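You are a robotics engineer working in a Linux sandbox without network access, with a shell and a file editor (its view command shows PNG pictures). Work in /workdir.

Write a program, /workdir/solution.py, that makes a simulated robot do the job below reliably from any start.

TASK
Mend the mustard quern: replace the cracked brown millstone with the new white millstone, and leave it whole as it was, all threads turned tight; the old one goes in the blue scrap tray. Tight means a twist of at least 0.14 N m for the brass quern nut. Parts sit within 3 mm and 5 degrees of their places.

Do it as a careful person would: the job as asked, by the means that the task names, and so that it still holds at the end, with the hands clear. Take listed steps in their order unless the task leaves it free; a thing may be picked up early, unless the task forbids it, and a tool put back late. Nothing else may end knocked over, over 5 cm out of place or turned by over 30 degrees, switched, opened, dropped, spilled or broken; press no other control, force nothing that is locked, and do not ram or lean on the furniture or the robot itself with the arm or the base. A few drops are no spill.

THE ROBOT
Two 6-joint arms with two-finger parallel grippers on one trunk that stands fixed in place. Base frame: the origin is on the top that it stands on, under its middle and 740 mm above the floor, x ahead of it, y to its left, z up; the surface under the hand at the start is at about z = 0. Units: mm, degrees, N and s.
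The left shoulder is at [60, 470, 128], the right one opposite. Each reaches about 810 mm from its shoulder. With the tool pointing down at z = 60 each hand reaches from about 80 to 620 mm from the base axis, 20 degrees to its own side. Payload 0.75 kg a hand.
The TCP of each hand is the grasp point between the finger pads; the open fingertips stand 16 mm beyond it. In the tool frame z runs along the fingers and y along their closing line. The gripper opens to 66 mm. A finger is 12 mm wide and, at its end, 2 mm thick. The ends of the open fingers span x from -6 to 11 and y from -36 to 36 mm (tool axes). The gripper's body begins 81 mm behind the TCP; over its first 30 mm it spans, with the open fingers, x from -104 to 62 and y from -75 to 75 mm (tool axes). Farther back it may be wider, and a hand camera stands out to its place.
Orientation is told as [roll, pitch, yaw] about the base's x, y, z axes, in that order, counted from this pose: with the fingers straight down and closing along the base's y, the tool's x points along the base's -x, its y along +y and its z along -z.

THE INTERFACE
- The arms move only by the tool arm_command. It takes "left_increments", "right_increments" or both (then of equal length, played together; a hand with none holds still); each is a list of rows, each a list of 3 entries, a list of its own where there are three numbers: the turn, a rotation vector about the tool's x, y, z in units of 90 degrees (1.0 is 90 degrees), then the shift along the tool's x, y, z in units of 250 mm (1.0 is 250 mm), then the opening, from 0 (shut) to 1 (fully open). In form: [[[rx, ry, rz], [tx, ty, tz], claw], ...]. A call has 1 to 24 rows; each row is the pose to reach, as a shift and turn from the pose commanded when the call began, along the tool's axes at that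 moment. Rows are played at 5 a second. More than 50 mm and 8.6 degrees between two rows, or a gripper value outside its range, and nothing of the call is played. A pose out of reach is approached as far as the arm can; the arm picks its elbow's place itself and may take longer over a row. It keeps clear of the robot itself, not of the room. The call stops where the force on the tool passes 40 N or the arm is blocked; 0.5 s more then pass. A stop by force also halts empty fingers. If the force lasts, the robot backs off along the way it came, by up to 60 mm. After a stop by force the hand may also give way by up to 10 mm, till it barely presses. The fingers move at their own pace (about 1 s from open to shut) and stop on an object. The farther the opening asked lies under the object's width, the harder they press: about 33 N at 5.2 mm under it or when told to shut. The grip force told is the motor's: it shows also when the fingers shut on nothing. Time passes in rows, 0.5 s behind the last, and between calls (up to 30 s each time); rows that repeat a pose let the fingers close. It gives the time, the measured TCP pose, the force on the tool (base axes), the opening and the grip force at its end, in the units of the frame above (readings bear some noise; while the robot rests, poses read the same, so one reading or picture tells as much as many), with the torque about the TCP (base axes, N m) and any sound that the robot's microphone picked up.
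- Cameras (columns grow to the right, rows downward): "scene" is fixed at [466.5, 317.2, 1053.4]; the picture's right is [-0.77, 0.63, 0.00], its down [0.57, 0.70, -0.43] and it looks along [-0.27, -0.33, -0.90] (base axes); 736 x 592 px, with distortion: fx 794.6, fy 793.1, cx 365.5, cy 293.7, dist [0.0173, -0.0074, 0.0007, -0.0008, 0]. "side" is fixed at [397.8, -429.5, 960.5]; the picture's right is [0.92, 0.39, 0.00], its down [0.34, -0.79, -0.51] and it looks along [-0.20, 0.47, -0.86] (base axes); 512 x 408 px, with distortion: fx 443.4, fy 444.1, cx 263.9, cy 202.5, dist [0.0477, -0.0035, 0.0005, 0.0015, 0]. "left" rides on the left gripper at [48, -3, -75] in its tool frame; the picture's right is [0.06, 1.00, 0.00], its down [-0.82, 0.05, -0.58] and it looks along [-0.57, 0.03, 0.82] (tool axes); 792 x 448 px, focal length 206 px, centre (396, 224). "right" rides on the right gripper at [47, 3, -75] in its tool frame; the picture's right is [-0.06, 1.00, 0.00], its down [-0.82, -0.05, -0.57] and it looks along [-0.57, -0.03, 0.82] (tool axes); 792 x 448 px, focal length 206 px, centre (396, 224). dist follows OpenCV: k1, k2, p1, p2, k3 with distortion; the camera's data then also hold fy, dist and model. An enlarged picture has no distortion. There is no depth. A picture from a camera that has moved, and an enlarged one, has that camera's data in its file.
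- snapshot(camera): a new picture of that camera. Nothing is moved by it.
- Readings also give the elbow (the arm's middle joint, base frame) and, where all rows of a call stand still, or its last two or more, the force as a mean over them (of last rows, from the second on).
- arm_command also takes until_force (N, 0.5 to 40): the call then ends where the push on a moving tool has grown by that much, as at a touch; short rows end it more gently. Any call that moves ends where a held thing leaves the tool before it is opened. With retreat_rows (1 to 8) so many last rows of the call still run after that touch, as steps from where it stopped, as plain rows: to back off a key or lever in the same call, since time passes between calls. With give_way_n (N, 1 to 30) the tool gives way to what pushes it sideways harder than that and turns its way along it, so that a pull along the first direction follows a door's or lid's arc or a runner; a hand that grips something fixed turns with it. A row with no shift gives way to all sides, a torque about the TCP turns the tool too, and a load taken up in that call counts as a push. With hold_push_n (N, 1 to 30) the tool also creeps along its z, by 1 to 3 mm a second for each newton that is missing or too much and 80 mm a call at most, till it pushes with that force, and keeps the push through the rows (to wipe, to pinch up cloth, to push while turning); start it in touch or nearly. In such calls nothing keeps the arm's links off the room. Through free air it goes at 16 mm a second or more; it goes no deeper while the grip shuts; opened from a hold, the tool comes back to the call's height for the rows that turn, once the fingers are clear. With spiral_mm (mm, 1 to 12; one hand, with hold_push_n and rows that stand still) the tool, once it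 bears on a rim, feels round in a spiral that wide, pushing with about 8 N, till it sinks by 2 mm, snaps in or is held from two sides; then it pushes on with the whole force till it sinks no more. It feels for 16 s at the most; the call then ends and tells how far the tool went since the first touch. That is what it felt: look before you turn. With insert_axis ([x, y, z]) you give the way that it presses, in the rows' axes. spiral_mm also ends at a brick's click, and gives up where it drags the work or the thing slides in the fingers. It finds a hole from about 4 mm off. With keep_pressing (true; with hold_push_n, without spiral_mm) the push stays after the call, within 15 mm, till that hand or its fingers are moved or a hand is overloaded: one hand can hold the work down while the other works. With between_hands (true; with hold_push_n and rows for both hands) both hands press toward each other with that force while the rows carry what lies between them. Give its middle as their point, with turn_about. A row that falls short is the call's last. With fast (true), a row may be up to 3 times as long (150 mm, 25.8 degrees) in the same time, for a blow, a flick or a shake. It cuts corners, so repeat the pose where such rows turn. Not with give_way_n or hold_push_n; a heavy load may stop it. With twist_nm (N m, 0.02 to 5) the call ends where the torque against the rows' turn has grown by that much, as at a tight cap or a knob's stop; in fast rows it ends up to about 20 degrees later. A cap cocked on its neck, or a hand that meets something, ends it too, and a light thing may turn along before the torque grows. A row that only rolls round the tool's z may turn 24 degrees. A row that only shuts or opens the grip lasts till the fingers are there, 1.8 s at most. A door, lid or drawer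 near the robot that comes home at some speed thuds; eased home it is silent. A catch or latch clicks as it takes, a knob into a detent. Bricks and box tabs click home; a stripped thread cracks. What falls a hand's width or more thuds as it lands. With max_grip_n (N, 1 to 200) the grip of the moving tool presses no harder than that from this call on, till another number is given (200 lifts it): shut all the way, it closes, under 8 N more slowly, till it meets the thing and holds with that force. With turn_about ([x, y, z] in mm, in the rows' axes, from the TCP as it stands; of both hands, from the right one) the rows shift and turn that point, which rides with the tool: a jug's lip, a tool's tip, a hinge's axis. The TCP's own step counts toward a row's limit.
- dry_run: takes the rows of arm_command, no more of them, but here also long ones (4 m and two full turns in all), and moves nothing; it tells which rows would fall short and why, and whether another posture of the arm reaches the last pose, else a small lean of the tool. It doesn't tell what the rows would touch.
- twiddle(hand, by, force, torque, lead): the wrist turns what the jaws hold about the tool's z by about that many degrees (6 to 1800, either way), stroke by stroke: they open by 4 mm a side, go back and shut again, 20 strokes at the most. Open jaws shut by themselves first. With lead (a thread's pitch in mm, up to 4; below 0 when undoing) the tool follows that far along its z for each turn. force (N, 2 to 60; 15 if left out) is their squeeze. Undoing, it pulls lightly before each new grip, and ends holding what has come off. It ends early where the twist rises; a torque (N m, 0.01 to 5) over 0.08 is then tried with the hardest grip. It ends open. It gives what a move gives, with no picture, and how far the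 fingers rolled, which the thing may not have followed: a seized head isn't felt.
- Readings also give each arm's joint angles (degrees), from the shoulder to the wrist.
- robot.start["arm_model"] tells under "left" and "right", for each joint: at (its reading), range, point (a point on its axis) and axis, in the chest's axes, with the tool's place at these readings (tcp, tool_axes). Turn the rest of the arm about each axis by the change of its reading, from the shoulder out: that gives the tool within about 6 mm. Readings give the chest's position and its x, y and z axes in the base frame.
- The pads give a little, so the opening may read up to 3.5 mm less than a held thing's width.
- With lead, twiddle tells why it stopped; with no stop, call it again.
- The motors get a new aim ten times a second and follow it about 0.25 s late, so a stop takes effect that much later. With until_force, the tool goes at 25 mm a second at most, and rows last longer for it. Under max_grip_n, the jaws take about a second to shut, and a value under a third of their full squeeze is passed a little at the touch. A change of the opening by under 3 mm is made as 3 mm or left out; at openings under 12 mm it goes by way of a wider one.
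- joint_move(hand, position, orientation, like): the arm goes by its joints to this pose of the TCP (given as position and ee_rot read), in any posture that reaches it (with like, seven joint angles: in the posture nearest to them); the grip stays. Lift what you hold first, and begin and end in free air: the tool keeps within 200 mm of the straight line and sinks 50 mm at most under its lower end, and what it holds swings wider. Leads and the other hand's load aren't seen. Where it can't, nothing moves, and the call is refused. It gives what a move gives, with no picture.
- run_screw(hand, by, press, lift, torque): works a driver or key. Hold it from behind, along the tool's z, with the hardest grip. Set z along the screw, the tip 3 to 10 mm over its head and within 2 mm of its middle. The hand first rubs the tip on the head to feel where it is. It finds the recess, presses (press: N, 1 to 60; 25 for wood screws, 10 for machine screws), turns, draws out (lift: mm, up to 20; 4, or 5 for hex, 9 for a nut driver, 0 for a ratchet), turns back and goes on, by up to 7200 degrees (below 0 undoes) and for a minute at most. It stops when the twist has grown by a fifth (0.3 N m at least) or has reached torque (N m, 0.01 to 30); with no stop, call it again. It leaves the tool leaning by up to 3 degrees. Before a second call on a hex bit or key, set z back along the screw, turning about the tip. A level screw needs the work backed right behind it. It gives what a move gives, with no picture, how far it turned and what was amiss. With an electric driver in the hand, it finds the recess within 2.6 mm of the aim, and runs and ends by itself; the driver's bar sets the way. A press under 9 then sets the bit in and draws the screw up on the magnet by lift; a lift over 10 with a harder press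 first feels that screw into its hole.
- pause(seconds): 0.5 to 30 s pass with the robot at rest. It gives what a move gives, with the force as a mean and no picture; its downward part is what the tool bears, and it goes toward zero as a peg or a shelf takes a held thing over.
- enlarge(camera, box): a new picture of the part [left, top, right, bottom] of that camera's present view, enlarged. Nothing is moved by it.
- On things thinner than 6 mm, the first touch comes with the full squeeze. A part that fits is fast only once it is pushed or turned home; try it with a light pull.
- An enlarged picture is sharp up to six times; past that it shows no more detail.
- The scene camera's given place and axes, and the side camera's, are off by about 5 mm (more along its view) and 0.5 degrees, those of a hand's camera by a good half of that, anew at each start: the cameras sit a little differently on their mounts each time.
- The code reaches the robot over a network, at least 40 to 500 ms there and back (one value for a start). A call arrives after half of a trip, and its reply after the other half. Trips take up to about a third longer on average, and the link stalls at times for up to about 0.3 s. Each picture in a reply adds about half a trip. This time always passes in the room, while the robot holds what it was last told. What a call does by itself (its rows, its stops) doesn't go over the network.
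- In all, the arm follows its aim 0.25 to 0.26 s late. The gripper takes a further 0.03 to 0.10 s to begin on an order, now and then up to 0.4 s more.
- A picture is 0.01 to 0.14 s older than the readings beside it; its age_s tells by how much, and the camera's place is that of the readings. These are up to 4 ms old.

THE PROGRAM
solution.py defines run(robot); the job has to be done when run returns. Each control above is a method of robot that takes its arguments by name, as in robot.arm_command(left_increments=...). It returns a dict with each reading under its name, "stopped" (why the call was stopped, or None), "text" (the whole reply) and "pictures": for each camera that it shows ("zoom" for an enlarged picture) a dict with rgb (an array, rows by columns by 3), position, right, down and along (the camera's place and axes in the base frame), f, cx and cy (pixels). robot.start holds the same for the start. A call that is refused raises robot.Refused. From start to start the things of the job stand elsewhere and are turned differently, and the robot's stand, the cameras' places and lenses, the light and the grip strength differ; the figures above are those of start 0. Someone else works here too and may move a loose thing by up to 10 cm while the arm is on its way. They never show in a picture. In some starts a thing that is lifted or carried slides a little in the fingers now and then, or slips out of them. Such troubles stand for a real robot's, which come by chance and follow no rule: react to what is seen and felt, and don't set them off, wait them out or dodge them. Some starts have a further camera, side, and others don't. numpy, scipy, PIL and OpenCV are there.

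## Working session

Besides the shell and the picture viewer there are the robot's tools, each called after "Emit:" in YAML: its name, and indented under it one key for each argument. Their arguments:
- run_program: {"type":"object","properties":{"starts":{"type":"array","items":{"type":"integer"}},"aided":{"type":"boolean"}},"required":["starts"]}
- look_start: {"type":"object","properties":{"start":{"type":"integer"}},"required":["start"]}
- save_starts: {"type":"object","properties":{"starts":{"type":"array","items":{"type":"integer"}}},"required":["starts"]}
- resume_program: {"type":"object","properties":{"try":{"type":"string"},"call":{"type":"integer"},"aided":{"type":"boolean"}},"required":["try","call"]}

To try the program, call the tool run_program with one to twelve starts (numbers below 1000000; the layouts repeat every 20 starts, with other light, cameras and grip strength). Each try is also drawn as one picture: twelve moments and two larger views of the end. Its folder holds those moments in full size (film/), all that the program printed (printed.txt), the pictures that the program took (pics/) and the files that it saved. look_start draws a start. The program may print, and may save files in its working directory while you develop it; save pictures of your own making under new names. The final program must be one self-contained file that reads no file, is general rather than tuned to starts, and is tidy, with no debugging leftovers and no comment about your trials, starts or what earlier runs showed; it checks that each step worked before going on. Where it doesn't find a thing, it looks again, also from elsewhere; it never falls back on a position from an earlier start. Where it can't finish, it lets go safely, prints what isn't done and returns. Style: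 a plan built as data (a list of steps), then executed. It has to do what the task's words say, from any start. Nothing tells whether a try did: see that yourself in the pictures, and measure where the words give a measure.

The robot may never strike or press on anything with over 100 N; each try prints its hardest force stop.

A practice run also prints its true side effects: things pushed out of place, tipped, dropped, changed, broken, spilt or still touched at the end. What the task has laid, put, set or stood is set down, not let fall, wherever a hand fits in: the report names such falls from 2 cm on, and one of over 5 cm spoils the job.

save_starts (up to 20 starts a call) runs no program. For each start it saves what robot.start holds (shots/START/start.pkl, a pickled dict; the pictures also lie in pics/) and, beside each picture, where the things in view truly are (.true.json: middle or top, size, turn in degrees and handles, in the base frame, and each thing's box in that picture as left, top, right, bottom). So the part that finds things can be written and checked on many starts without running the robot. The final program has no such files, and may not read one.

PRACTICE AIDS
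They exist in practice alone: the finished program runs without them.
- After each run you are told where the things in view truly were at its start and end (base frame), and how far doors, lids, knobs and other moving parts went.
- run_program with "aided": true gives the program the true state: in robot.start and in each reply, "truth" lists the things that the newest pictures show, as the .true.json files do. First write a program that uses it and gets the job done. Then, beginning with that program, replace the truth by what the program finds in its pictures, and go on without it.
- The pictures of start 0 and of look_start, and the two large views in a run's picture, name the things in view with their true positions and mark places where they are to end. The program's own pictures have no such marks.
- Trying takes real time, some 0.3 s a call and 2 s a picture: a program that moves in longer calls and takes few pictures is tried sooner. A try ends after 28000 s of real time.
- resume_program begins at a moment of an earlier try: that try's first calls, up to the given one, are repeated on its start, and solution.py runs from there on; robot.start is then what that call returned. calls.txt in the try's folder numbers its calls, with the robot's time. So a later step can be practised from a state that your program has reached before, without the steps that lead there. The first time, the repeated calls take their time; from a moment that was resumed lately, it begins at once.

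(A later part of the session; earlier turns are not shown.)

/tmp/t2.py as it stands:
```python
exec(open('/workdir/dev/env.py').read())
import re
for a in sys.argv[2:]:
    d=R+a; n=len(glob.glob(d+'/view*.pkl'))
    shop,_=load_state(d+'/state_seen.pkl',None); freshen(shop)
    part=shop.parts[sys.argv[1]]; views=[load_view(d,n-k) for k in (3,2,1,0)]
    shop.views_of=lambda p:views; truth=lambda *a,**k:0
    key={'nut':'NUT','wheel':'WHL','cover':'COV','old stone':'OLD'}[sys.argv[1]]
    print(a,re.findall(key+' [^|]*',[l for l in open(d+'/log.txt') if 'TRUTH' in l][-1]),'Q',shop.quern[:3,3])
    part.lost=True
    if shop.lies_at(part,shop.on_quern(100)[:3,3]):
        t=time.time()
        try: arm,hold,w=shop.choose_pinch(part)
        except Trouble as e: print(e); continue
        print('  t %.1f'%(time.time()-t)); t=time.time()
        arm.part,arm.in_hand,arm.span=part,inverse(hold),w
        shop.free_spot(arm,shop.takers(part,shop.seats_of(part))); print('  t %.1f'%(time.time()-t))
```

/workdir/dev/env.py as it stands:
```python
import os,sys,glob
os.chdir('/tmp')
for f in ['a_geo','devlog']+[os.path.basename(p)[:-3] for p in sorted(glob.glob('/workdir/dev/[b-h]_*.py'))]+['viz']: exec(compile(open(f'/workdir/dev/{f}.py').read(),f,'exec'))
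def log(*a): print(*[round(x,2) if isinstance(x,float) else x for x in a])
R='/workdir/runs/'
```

```bash
cd /workdir; ls; ls dev; wc -l dev/*.py; ls runs | tail -5; ls /tmp/t2.py
```

```text
__pycache__
build.sh
dev
ev.py
lg.sh
mont.py
mv.py
old
pics
runs
shots
slips.py
solution.py
start0
sv.py
a_geo.py
b_table.py
base0.py
c_shapes.py
d_kin.py
devlog.py
e1.py
e2.py
e_arm.py
edit.py
env.py
f_find.py
fallback_v1.py.txt
fallback_v2.py.txt
g_room.py
gremlin.txt
h_job.py
hunt_proto.txt
resume.txt
viz.py
x10.py
x11.py
x3.py
x4.py
x5.py
x6.py
x7.py
x8.py
x9.py
z_plan.py
   152 dev/a_geo.py
   140 dev/b_table.py
    29 dev/base0.py
   306 dev/c_shapes.py
   123 dev/d_kin.py
    86 dev/devlog.py
    17 dev/e1.py
    29 dev/e2.py
   224 dev/e_arm.py
     5 dev/edit.py
     5 dev/env.py
   258 dev/f_find.py
   119 dev/g_room.py
   828 dev/h_job.py
    37 dev/viz.py
    13 dev/x10.py
    42 dev/x11.py
    11 dev/x3.py
    33 dev/x4.py
    35 dev/x5.py
    32 dev/x6.py
    47 dev/x7.py
    16 dev/x8.py
    24 dev/x9.py
    53 dev/z_plan.py
  2664 total
041_start147
041_start148
041_start149
041_start151
041_start202
/tmp/t2.py
```

```bash
cd /workdir; cat dev/h_job.py
```

```text
# ---------------------------------------------------------------- the parts

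SPINDLE, THREAD, PITCH, TWIST = 136.0, 133.5, 1.25, 0.25
REACH = np.array([-150.0, -480.0]), np.array([540.0, 480.0])
SLIDES = [pose(), pose(6 * Z), *(pose(10 * Z, turn(angle * Y)) @ pose(-10 * Z) for angle in (-9, 9))]
ATTITUDES = np.array(attitudes(900))
TURNED_OVER = pose(NUT.height * Z, turn(180 * X))


class Part:
    """A loose thing: what it looks like, how it is held, and where it is.

    least: the fit of its pattern from which it counts as found; stances: the frames in which it stands on the table;
    seat: the height of its foot on the quern; entry: the height of its foot where it meets what guides it there;
    holds: tool poses in its own frame; openings: of the fingers to come, to hold, and as read while holding;
    pinches: more (hold, width) for when it lies askew; period: the turn after which it looks the same;
    load: its weight, in millstones.
    """

    def __init__(self, name, shape, pattern, least, stances=(pose(),), seat=0.0, entry=SPINDLE, holds=(),
                 openings=(0, 0, 0), pinches=(), period=0.0, load=0.0):
        self.name, self.shape, self.pattern, self.least, self.stances = name, shape, pattern, least, stances
        self.seat, self.entry, self.holds, self.pinches, self.period, self.load = seat, entry, holds, pinches, period, load
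        self.opening, self.squeeze, self.width = openings
        self.colour = pattern[0][0]
        self.hull = np.vstack([(0, 0, 0), *(circle(shape.radius, height, spacing=20)[0] for height in (0, shape.height))])
        self.frame = None
        self.mounted = self.askew = self.lost = self.has_fallen = False

    @property
    def place(self):
        return self.frame[:3, 3]

    @property
    def yaw(self):
        return bearing(self.frame[:3, 0])

    @property
    def post(self):
        if self.lost:
            return (*self.place[:2], self.shape.radius + 40, SPINDLE + self.shape.radius)
        points = carry(self.frame, self.hull)
        middle = points[:, :2].mean(0)
        return (*middle, norm(points[:, :2] - middle, axis=1).max(), points[:, 2].max())

    def freedom(self, shift, rise, tilt, yaw):
        return [shift, shift, shift, 4, 4, 4] if self.askew else [shift, shift, rise, tilt, tilt, yaw if self.period or tilt else 0]

    def gape(self, width):
        """The fingers' opening on their way to a grip of some width."""
        return self.opening + width - self.width

    def over(self, hold, height):
        """The tool's pose on its way to a hold: from above or, if the part lies askew, along the fingers."""
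        tool = self.frame @ hold
        return moved(tool, height * (-tool[:3, 2] if self.askew else Z))

    def stance_for(self, hold, width):
        """The most upright frame on the table for the part in a hold, and how much is wrong with that."""
        ups, body = ATTITUDES[:, 2, :3], filling(self.shape)
        foot = (ups @ body[::1 + len(body) // 3000].T).min(1)
        rise = np.maximum(0, foot + 2 - (ups @ carry(hold, hand_points(self.gape(width), 0, 5)).T).min(1))
        faults = np.degrees(np.arccos(ups[:, 2].clip(-1, 1))) + 3 * rise + 200 * (rise > 10) + 200 * (ups @ hold[:3, 2] > -0.4)
        best = faults.argmin()
        middle = carry(ATTITUDES[best], middle_of(self.shape))
        return moved(ATTITUDES[best], [*-middle[:2], rise[best] - foot[best]]), faults[best]


def holds_from_above(height, yaws=range(0, 360, 15), offset=0.0, lean=0.0):
    """Tool poses round a part's axis, which passes the offset along the tool's x; a lean adds to the reach."""
    return [pointing_down(Z * height, yaw) @ pose(axes=turn(-lean * Y)) @ pose(-offset * X) for yaw in yaws]


def pinches_about(frames, depths, width):
    """(hold, width) from every side, for fingers that shut along the y axes of some frames."""
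    return [(frame @ pose(axes=turn(lean * Y)) @ pose([-3, 0, -depth]), width)
            for frame, lean, depth in product(frames, range(0, 360, 15), depths)]


def make_parts():
    """The nut, the wheel and the stones are gripped by their hubs, the cover from inside its neck."""
    def across(height, spacing):
        return [upright(height * Z, yaw) for yaw in range(0, 360, spacing)]

    def faces(height):
        return [pose(height * Z, turn(angle * X)) for angle in (-90, 90)]

    spokes = [upright(5 * heading(spoke) + 26 * Z, spoke + flip) for spoke in (0, 120, 240) for flip in (0, 180)]
    stone = dict(seat=48, openings=(48, 0, 27), period=60, load=1,
                 holds=holds_from_above(44.5, offset=2.5) + holds_from_above(46.5, offset=-0.7, lean=25),
                 pinches=pinches_about(across(34, 30), [11], 27) + pinches_about(faces(13), [42], 24))
    return {
        "nut": Part("brass nut", NUT, NUT_PATTERN, 0.5, seat=126, holds=holds_from_above(18.5), openings=(40, 0, 26),
                    pinches=pinches_about(across(7, 15), [11, 13], 26) + pinches_about(faces(7), [17, 21], 12), load=0.1),
        "wheel": Part("hand wheel", WHEEL, WHEEL_PATTERN, 0.35, seat=90, holds=holds_from_above(35, (60, 180, 300), -2),
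                      openings=(44, 0, 27.5), pinches=pinches_about(spokes + across(10, 30), [11], 27.5), period=360, load=0.3),
        "cover": Part("cover", COVER, COVER_PATTERN, 0.55, seat=35, entry=74, holds=holds_from_above(72, offset=2.5),
                      openings=(15, 66, 24.5), load=0.35),
        "old stone": Part("cracked millstone", STONE, BROWN_PATTERN, 0.55, **stone),
        "new stone": Part("white millstone", STONE, WHITE_PATTERN, 0.55, **stone),
        "tray": Part("scrap tray", TRAY, TRAY_PATTERN, 0.45, [upright((0, 0, 0), yaw) for yaw in range(0, 180, 12)],
                     period=180),
    }


# ---------------------------------------------------------------- the workshop

class Workshop:
    """The robot, and what it knows about the table and the things on it."""

    HOVER, TURNING, GENTLY, SURE = 50.0, 36.0, 2.2, 0.15

    def __init__(self, robot):
        self.robot, self.table, self.parts = robot, TableMap(), make_parts()
        self.arms = [Arm(robot, side, self.table) for side in ("left", "right")]
        self.room = Room(self.arms)
        self.cameras = [camera for camera in ("scene", "side") if camera in robot.start["pictures"]]
        self.scene = self.quern = None
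        self.yaws, self.resting, self.eases, self.bad_spots = {}, set(), {}, []

    # ---- what is where

    def holder(self, part):
        return next((arm for arm in self.arms if arm.part is part), None)

    def standing(self, but=None):
        return [part for part in self.parts.values() if part is not but and part.frame is not None and not self.holder(part)]

    def on_quern(self, height, yaw=0.0):
        return upright(self.quern[:3, 3] + height * Z, yaw)

    def height_of(self, frame):
        return frame[2, 3] - self.quern[2, 3]

    def off_axis(self, frame):
        return norm(frame[:2, 3] - self.quern[:2, 3])

    def seats_of(self, part):
        """The frames in which a part sits on the quern as it did."""
        return [self.on_quern(part.seat, self.yaws.get(part.shape, 0.0) + extra)
                for extra in np.arange(0, 360, 45 if part.shape is NUT else part.period or 360)]

    def posts(self, work=None):
        """The things on the table as posts, but for those at the place where a hand is to work.

        Till the table has been seen, anything may stand anywhere.
        """
        if self.scene is None:
            return [(0, 0, 2000, Leaflet.HEIGHT)]
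        posts = [part.post for part in self.standing()]
        if self.quern is not None:
            posts += [(*self.quern[:2, 3], radius, top) for radius, top in ((82, 35), (105, 28), (51, 48), (5, SPINDLE))]
        return [post for post in posts if work is None or norm(work[:2, 3] - post[:2]) > post[2]]

    def neighbours(self, part, place=None):
        """The shapes round a part, or round another place where it may be."""
        place = part.place if place is None else place
        near = [other for other in self.standing(part) if norm((other.place - place)[:2]) < 130 + other.shape.radius]
        return [(other.shape, other.frame) for other in near if not other.lost] + [(BASE, self.quern)]

    # ---- looking

    def picture(self, camera="scene", box=None):
        """A picture of a fixed camera, or a part of it, with what the arms hide marked."""
        if box is None:
            view = View(self.robot.snapshot(camera=camera)["pictures"][camera])
        else:
            view = View(self.robot.enlarge(camera=camera, box=box)["pictures"]["zoom"])
        for arm in self.arms:
            joints, cube = arm.chain.solve(arm.angles)[1], block(*[(-36, 36)] * 3)
            for link in ((1, 2), (2, 4), (4, 5)):
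                view.hide((joints[link, None] + cube).reshape(-1, 3))
            for points in (HAND[HAND[:, 0] > -26], HAND[HAND[:, 0] < -26]):
                view.hide(carry(arm.tool, points))
            if arm.part:
                view.hide(carry(arm.held, arm.part.hull))
        keep_view(view)  # DEV
        return view

    def spot(self, part, view, span=None):
        """Look for a part by its colours, near its last place or everywhere.

        Returns its likeliest frame, and by how much the fit is better than needed.
        """
        low, high = REACH if span is None else (part.place[:2] - span, part.place[:2] + span)
        frame, fit = find_pattern(view, part.pattern, [pose(part.seat * Z)] if part.mounted else part.stances, low, high)
        log('  spot', part.name, frame[:3, 3], tilt_of(frame), fit)  # DEV
        if part.shape is TRAY:
            frame = fit_outline(TRAY, frame, [view], part.freedom(6, 0, 0, 7), reach=8)[0]
        elif part.frame is not None:
            frame = upright(frame[:3, 3], part.yaw)
        return frame, fit - part.least

    def glance(self):
        """Follow the loose things in a new picture of the scene camera."""
        view = self.picture()
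        self.eases.clear()
        for part in self.standing():
            if not (part.mounted or part.askew or part.lost):
                frame, margin = self.spot(part, view, 130)
                if margin > self.SURE and norm(frame[:3, 3] - part.place) > 8:
                    part.frame = frame

    def lookouts(self):
        """Pictures of the whole table: from the fixed cameras with the arms aside, then from the hands."""
        for camera in self.cameras:
            self.withdraw()
            yield self.picture(camera)
        for x, y, yaw in ((290, 280, 0), (220, 130, 70), (90, 260, -60), (330, 400, 120), (60, 240, 110)):
            for arm in self.arms:
                arm.claw = arm.claw if arm.part else 1.0
                with suppress(Trouble):
                    self.go(arm, pointing_down([x, arm.sign * y, 250], bearing([x - 60, arm.sign * (y - 470)]) + arm.sign * yaw))
                    yield arm.look()

    def search(self, part):
        """Find a part, looking from one place after another till it is seen for sure; else take the best find."""
        finds = []
        for view in self.lookouts():
            finds.append(self.spot(part, view))
            if finds[-1][1] > self.SURE:
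                break
        frame, margin = max(finds, key=lambda find: find[1])
        if margin < 0:
            raise Trouble(f"the {part.name} is nowhere to be seen")
        part.frame = frame

    def views_of(self, place):
        """Pictures of a place from the scene camera and, from several sides, from the hands."""
        self.withdraw()
        self.glance()
        pixels = self.scene.project(place * [1, 1, 0] + block((-130, 130), (-130, 130), (0, 150)))
        low, high = np.clip([pixels.min(0), pixels.max(0)], 0, self.scene.size).astype(int)
        views = [self.picture(box=[*low.tolist(), *high.tolist()])] if (high - low).min() > 80 else []
        level = 190 + 45 * (norm(place[:2] - self.quern[:2, 3]) < 150)
        for arm in sorted(self.arms, key=lambda arm: norm(place - arm.chain.shoulder)):
            inward, arm.claw = unit((arm.chain.shoulder - place) * [1, 1, 0]), 1.0
            for yaw in bearing(-inward) + np.array([-120, -40, 40, 120]):
                tools = [pointing_down(place * [1, 1, 0] + back * inward + (level - sink) * Z, yaw)
                         for back, sink in ((0, 0), (0, 20), (50, 20), (-50, 0), (100, 20))]
                tools = [tool for tool in tools if self.room.ease(arm, tool, 10, 0, self.posts(tool)) is not None]
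                with suppress(Trouble, IndexError):
                    self.go(arm, tools[0])
                    views.append(arm.look())
            if len(views) > 3:
                break
        return views

    def lies_at(self, part, place):
        """Whether a lost part lies at a place, in whatever way. A nut looks the same from both ends."""
        views = self.views_of(place)
        if len(views) < 2:
            return False
        guess = self.seats_of(part)[0] if norm(place[:2] - self.quern[:2, 3]) < 60 else upright(place * [1, 1, 0])
        frame, merit = find_fallen(part.shape, part.colour, views, place, self.neighbours(part, place), [guess])
        if merit < 4:
            return False
        if part.shape is NUT and frame[:3, 2] @ part.frame[:3, 2] < 0:
            frame = frame @ TURNED_OVER
        level = tilt_of(frame) < 6
        part.mounted = level and self.off_axis(frame) < 4 and self.height_of(frame) < part.seat + 12
        part.askew, part.lost = not (part.mounted or level and frame[2, 3] < TRAY.FLOOR + 3), False
        part.frame = frame if part.askew else upright(frame[:3, 3], bearing(frame[:3, 0]))
        log('  lies', part.name, frame[:3, 3], tilt_of(frame), 'mounted', part.mounted, 'askew', part.askew); truth(self.robot, True)  # DEV
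        return True

    def hunt(self, part):
        """Find a lost part: where its colour shows on the table, where it was last, on the quern or in the tray."""
        part.lost, part.mounted, tried = True, False, []
        for view in self.lookouts():
            for shape, frame in [(BASE, self.quern), *((other.shape, other.frame) for other in self.standing(part))]:
                view.hide(carry(frame, filling(shape)))
            trace = find_trace(view, part.colour, part.shape.radius, self.table, *REACH)
            log('  trace', trace)  # DEV
            for place in (trace, part.place, self.on_quern(part.seat)[:3, 3], self.parts["tray"].place):
                if place is not None and all(norm((place - other)[:2]) > 70 for other in tried):
                    tried.append(place)
                    if self.lies_at(part, place):
                        return
        raise Trouble(f"the {part.name} is nowhere to be seen")

    def find_knob(self, arm, frame, views, known):
        """A wheel's frame turned to the spoke that bears the knob; while that is in doubt, the hand looks again."""
        sense = np.sign(arm.angles[5] or 1)
< truncated lines 287-521 >
...me @ stance, hold), frame) for frame in frames]
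            for ease, frame in sorted((entry for entry in found if entry[0] is not None), key=lambda entry: -entry[0]):
                if (ease > least_ease - 30 * part.askew
                        and any(self.ease(taker, part, frame, other) is not None for _, taker, _, other in near)):
                    log('  spot chosen', frame[:3, 3], room[index], ease, mapped[index], tilt_of(stance))  # DEV
                    return frame @ stance
        return None

    def lay_aside(self, arm, goals):
        """Put the held part on a free spot from which a hand can take it to one of the goals."""
        part = arm.part
        self.glance()
        takers = self.takers(part, goals) if goals else [(0, arm, None, inverse(arm.in_hand))]
        if not takers:
            raise Trouble(f"no hand can take the {part.name} to its place")
        frame = self.free_spot(arm, takers)
        if frame is None:
            list(self.lookouts())
            raise Trouble(f"there is no free spot for the {part.name}")
        self.bad_spots.append((*frame[:2, 3], 25, 50))
        if not self.set_down(arm, frame):
            raise Trouble(f"the spot for the {part.name} is taken")
        self.bad_spots.pop()
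        if part.lost or not self.examine(arm, part):
            self.hunt(part)

    def bring(self, part, goals):
        """Get a part into a hand that can take it to one of the goals. Returns the arm and that goal."""
        for _ in range(6):
            arm = self.holder(part) or self.pick(part, goals)
            entry = self.easiest([arm], part, goals, [inverse(arm.in_hand)])
            if entry and not part.askew:
                return arm, entry[2]
            self.lay_aside(arm, goals)
        raise Trouble(f"no hand can take the {part.name} to its place")

    # ---- the spindle

    def aim(self, arm, yaw):
        """Hold a part just over its guide on the spindle. Returns the tool's pose for any height of the part."""
        def tool_at(height):
            return self.on_quern(height, yaw) @ inverse(arm.in_hand)

        self.go(arm, tool_at(SPINDLE + 16))
        self.measure_in_hand(arm)
        arm.move(tool_at(arm.part.entry + 10), step=12)
        arm.settle(tool_at(arm.part.entry + 4), 0.6, 6, step=3)
        self.check_grip(arm)
        tell(arm, 'over'); truth(self.robot)  # DEV
        return tool_at

    def lower(self, arm, tool_at, height, enough, step=GENTLY):
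        """Lower the held part toward a height, rubbing it round where it catches. Returns whether it got low enough."""
        for radius in (0, 3, 5):
            if radius:
                caught = self.height_of(arm.held)
                if arm.adrift:
                    arm.move(tool_at(caught + 15), step=6)
                    arm.move(tool_at(caught + 1), step=self.GENTLY, learn=False)
                arm.spiral(tool_at(caught - 4), radius)
            arm.move(tool_at(height), step=step, learn=False)
            self.check_grip(arm)
            if self.height_of(arm.held) > enough:
                self.measure_in_hand(arm)
            tell(arm, 'lowered %.1f' % self.height_of(arm.held)); truth(self.robot)  # DEV
            if self.height_of(arm.held) < enough:
                return True
        return False

    def swing(self, arm, height):
        """The widest range of yaws through which a hand can roll over the spindle."""
        place, posts = self.on_quern(height)[:3, 3], self.posts(self.quern)
        middle = bearing(place - arm.chain.shoulder)
        runs, run = [], []
        for yaw in middle + np.arange(-150, 151, 10):
            angles = arm.posture(pointing_down(place, yaw))
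            run = run + [yaw] if angles is not None and self.room.clearance(arm, angles, posts) > 14 else []
            runs.append(run)
        run = max(runs, key=len)
        if len(run) < 7:
            return None
        spare = max(0, run[-1] - run[0] - 220) / 2
        return run[0] + spare, run[-1] - spare

    def turner(self):
        """The arm that turns the nut best, and its range of yaws."""
        found = [(self.swing(arm, SPINDLE + self.HOVER + 20), arm) for arm in self.arms]
        found = [(norm(self.quern[:3, 3] - arm.chain.shoulder), arm, *yaws) for yaws, arm in found if yaws]
        if not found:
            raise Trouble("no hand can turn the nut")
        return min(found, key=lambda entry: entry[0])[1:]

    def nut_height(self, arm, nut):
        """Look at the nut from above and take its height from its size and place in the picture."""
        view = arm.look()
        frame, share = fit_outline(NUT, nut.frame, [view], [0.7, 0.7, 6, 0, 0, 0], reach=7)
        log('  nut seen', frame[:3, 3] - self.quern[:3, 3], nut.place[2] - self.quern[2, 3], share)  # DEV
        if share < 0.55:
            raise Trouble("the nut is not on the spindle")
        return self.height_of(frame)

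    def come_over_nut(self, arm, nut, yaw):
        arm.claw = self.TURNING / arm.OPENING
        self.go(arm, pointing_down(nut.place + 45 * Z, yaw))
        self.nut_height(arm, nut)

    def stroke(self, arm, nut, start, end, **options):
        """Grip the nut and turn it from one yaw to another. Returns False where the twist stopped that."""
        arm.settle(pointing_down(nut.place + 20 * Z, start), 1.3, 2, step=8)
        before = arm.angles[5]
        through = arm.roll(end - start, 0, **options)
        if abs(arm.width - nut.width) > 4:
            arm.grip(self.TURNING)
            raise Trouble("the fingers missed the nut")
        height = self.height_of(nut.frame) + PITCH * (before - arm.angles[5]) / 360
        nut.frame = self.on_quern(np.clip(height, nut.seat, THREAD))
        return through

    def comes_off(self, arm, slack=0.0):
        """Pull at the gripped nut till it rises or the pull is felt; if the thread holds it, ease off again."""
        home, height = arm.sent, arm.tool[2, 3]
        for pull in (8, 13):
            arm.play([moved(home, (pull + slack) * Z)] * 2)
            tell(arm, 'pulled %.1f' % (arm.tool[2, 3] - height)); truth(self.robot, only='nut wheel')  # DEV
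            if arm.tool[2, 3] > height + 4:
                return True
            if arm.force[2] < -10:
                break
        arm.play([moved(home, slack * Z)])
        return False

    def nip_up(self, arm, friction):
        """Turn the gripped nut on in small steps till the twist is reached. Returns the highest twist felt."""
        felt = []
        while len(felt) < 18 and max(felt, default=0) < TWIST:
            arm.play([arm.sent @ pose(axes=turn(2 * Z))] * 5)
            felt.append(arm.torque[2] - friction)
        log('  nip', friction, np.array(felt)); truth(self.robot, only='nut wheel')  # DEV
        return max(felt)

    # ---- the steps of the plan

    def look_over(self):
        """Map the table and find the quern, the new stone, the tray and the leaflet."""
        self.withdraw()
        self.scene = scene = self.picture()
        width, height = (int(size) // 2 for size in scene.size)
        for left in (0, width):
            for top in (0, height):
                self.table.add(self.picture(box=[left, top, left + width, top + height]))
        found = [find_leaflet(scene, *zone) for zone in (([-350, -400], [-80, 400]), ([330, -400], [750, 400]))]
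        self.room.leaflets = [frame for frame, fit in found if fit >= np.clip(max(fit for _, fit in found), 0.35, 0.6)]
        self.parts["wheel"].mounted = True
        for part in (self.parts[name] for name in ("wheel", "new stone", "tray")):
            part.frame, margin = self.spot(part, scene)
            if margin < self.SURE:
                part.frame = None
                self.search(part)
        self.quern = upright(self.parts["wheel"].place * [1, 1, 0])
        for part in (self.parts[name] for name in ("nut", "wheel", "cover", "old stone")):
            part.frame, part.mounted = self.on_quern(part.seat), True

    def measure_quern(self):
        """Calibrate the working arm and measure the spindle's place and the wheel's turn from several sides."""
        arm, first, last = self.turner()
        nut, wheel = self.parts["nut"], self.parts["wheel"]
        inward = unit((arm.chain.shoulder - self.quern[:3, 3]) * [1, 1, 0])
        views = []
        for back, height, yaw in ((130, 240, (first + last) / 2), (0, 215, last), (0, 190, (first + last) / 2), (0, 185, first)):
            self.go(arm, pointing_down(self.quern[:3, 3] + back * inward + height * Z, yaw))
            views.append(arm.look())
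        if arm.calibration.sightings < 3:
            raise Trouble("the hand camera cannot make out the table")
        top, share = fit_outline(NUT, nut.frame, views[1:], [5, 5, 1, 0, 0, 0], reach=7)
        frame = moved(top, (wheel.seat - nut.seat) * Z)
        frame = self.find_knob(arm, frame @ upright((0, 0, 0), spoke_turn(views, frame)), [self.scene, *views], False)
        frame, other = fit_outline(WHEEL, frame, views[1:], [1, 1, 2, 0, 0, 3], [(NUT, top)])
        log('  quern', top[:3, 3], share, frame[:3, 3], bearing(frame[:3, 0]), other, first, last)  # DEV
        if min(share, other) < 0.55:
            raise Trouble("the quern does not look as it should")
        self.yaws[WHEEL] = bearing(frame[:3, 0])
        self.quern = upright([*top[:2, 3], (top[2, 3] - nut.seat + frame[2, 3] - wheel.seat) / 2], self.yaws[WHEEL])
        for part in self.standing():
            if part.mounted:
                part.frame = self.seats_of(part)[0]

    def undo(self, nut):
        """Unscrew the nut stroke by stroke, till a light pull lifts it."""
        if nut.lost:
            self.hunt(nut)
        if not nut.mounted:
            return
        arm, first, last = self.turner()
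        self.come_over_nut(arm, nut, first)
        for _ in range(int(3600 / (last - first))):
            self.stroke(arm, nut, first, last)
            in_hand = inverse(arm.tool) @ nut.frame
            if self.comes_off(arm):
                nut.frame = arm.tool @ in_hand
                return self.lift(arm, nut)
            arm.roll(first - last, self.TURNING)
        raise Trouble("the nut does not come off")

    def take_off(self, part):
        """Take a part off the quern and lay it on the table."""
        arm = self.holder(part)
        if arm or part.mounted or part.lost or part.askew:
            self.lay_aside(arm or self.pick(part, self.seats_of(part)), self.seats_of(part))

    def scrap(self, stone):
        """Take the old stone off and set it in the tray."""
        tray = self.parts["tray"]

        def places():
            return [upright([*tray.place[:2], TRAY.FLOOR], yaw) for yaw in range(0, 360, 30)]

        if STONE not in self.yaws:
            self.approach(stone, places())
            self.yaws[STONE] = stone.yaw
        for _ in range(4):
            self.bring(stone, places())
            self.glance()
            arm, goal = self.bring(stone, places())
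            if self.set_down(arm, goal, tray):
                break
            self.search(tray)
        else:
            raise Trouble("the stone does not go into the tray")
        if not self.examine(arm, stone) or norm(stone.place - goal[:3, 3]) > 15:
            raise Trouble("the stone does not lie in the tray")

    def mount(self, part):
        """Slide a part down the spindle onto its seat."""
        arm, seat = self.bring(part, self.seats_of(part))
        tool_at = self.aim(arm, bearing(seat[:3, 0]))
        for height, enough, step in ((part.entry - 8, part.entry - 3, self.GENTLY), (part.seat + 7, part.seat + 13, 3.5)):
            if not self.lower(arm, tool_at, height, enough, step):
                raise Trouble(f"the {part.name} did not go on")
        if part.shape is STONE:
            self.measure_in_hand(arm)
        if not self.lower(arm, tool_at, part.seat - 3, part.seat + 3):
            raise Trouble(f"the {part.name} did not go down to its seat")
        self.let_go(arm, seat[2, 3], True)
        seen = self.examine(arm, part)
        shift, vector = gap(seat, part.frame)
        if not seen or norm(shift[:2]) > 2.8 or shift[2] > 3.5 or part.shape is WHEEL and norm(vector) > 4:
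            raise Trouble(f"the {part.name} does not sit as it should")

    def start_nut(self, nut):
        """Press the nut on the spindle's tip and turn it till the thread holds it.

        The thread takes it one way up only, so one that has fallen and is not taken has to be turned over.
        """
        arm, _ = self.bring(nut, self.seats_of(nut))
        yaws = self.swing(arm, SPINDLE + 35)
        if yaws is None:
            raise Trouble("the hand has no room to turn the nut")
        first, last = yaws
        tool_at = self.aim(arm, last - bearing(-arm.in_hand[0, :3]))
        self.lower(arm, tool_at, THREAD - 4, THREAD + 1.6)
        arm.roll(first - last, 0, 15, twist_nm=0.2)
        self.check_grip(arm)
        if self.comes_off(arm, 3):
            if nut.has_fallen:
                self.lay_aside(arm, self.seats_of(nut))
                nut.frame, nut.askew = nut.frame @ TURNED_OVER, True
            raise Trouble("the thread did not take the nut")
        arm.grip(self.TURNING)
        nut.frame = self.on_quern(THREAD - PITCH * (last - first) / 360)
        arm.part, nut.mounted = None, True

    def tighten(self, nut):
        """Run the nut down and turn it tight."""
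        arm, first, last = self.turner()
        self.come_over_nut(arm, nut, last)
        wound, running = arm.angles[5], []
        for _ in range(int(3600 / (last - first))):
            through = self.stroke(arm, nut, last, first, pace=12, twist_nm=0.12)
            tell(arm, 'stroke'); truth(self.robot, only='nut wheel')  # DEV
            if through:
                running.append(arm.torque[2])
            elif self.nip_up(arm, np.clip(np.median(running or [0.05]), 0, 0.12)) > 0.8 * TWIST:
                break
            arm.roll(arm.angles[5] - wound, self.TURNING)
        else:
            raise Trouble("the nut does not get tight")
        arm.grip(self.TURNING)
        arm.move(moved(arm.tool, 30 * Z), step=14)
        if self.nut_height(arm, nut) > nut.seat + 3.5:
            raise Trouble("the nut is tight, but not down on the wheel")

    def withdraw(self):
        for arm in self.arms:
            self.rest(arm)

    def give_up(self):
        """Put down what is held, on a free spot or else where it is, and take the hands away."""
        for arm in self.arms:
            for _ in range(2):
                with suppress(Exception):
                    if arm.part:
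                        self.lay_aside(arm, [])
            with suppress(Exception):
                if arm.part:
                    arm.move(moved(arm.tool, -arm.held[2, 3] * Z), step=self.GENTLY, learn=False, until_force=20)
                    self.let_go(arm, arm.held[2, 3])
            with suppress(Exception):
                self.rest(arm)
```

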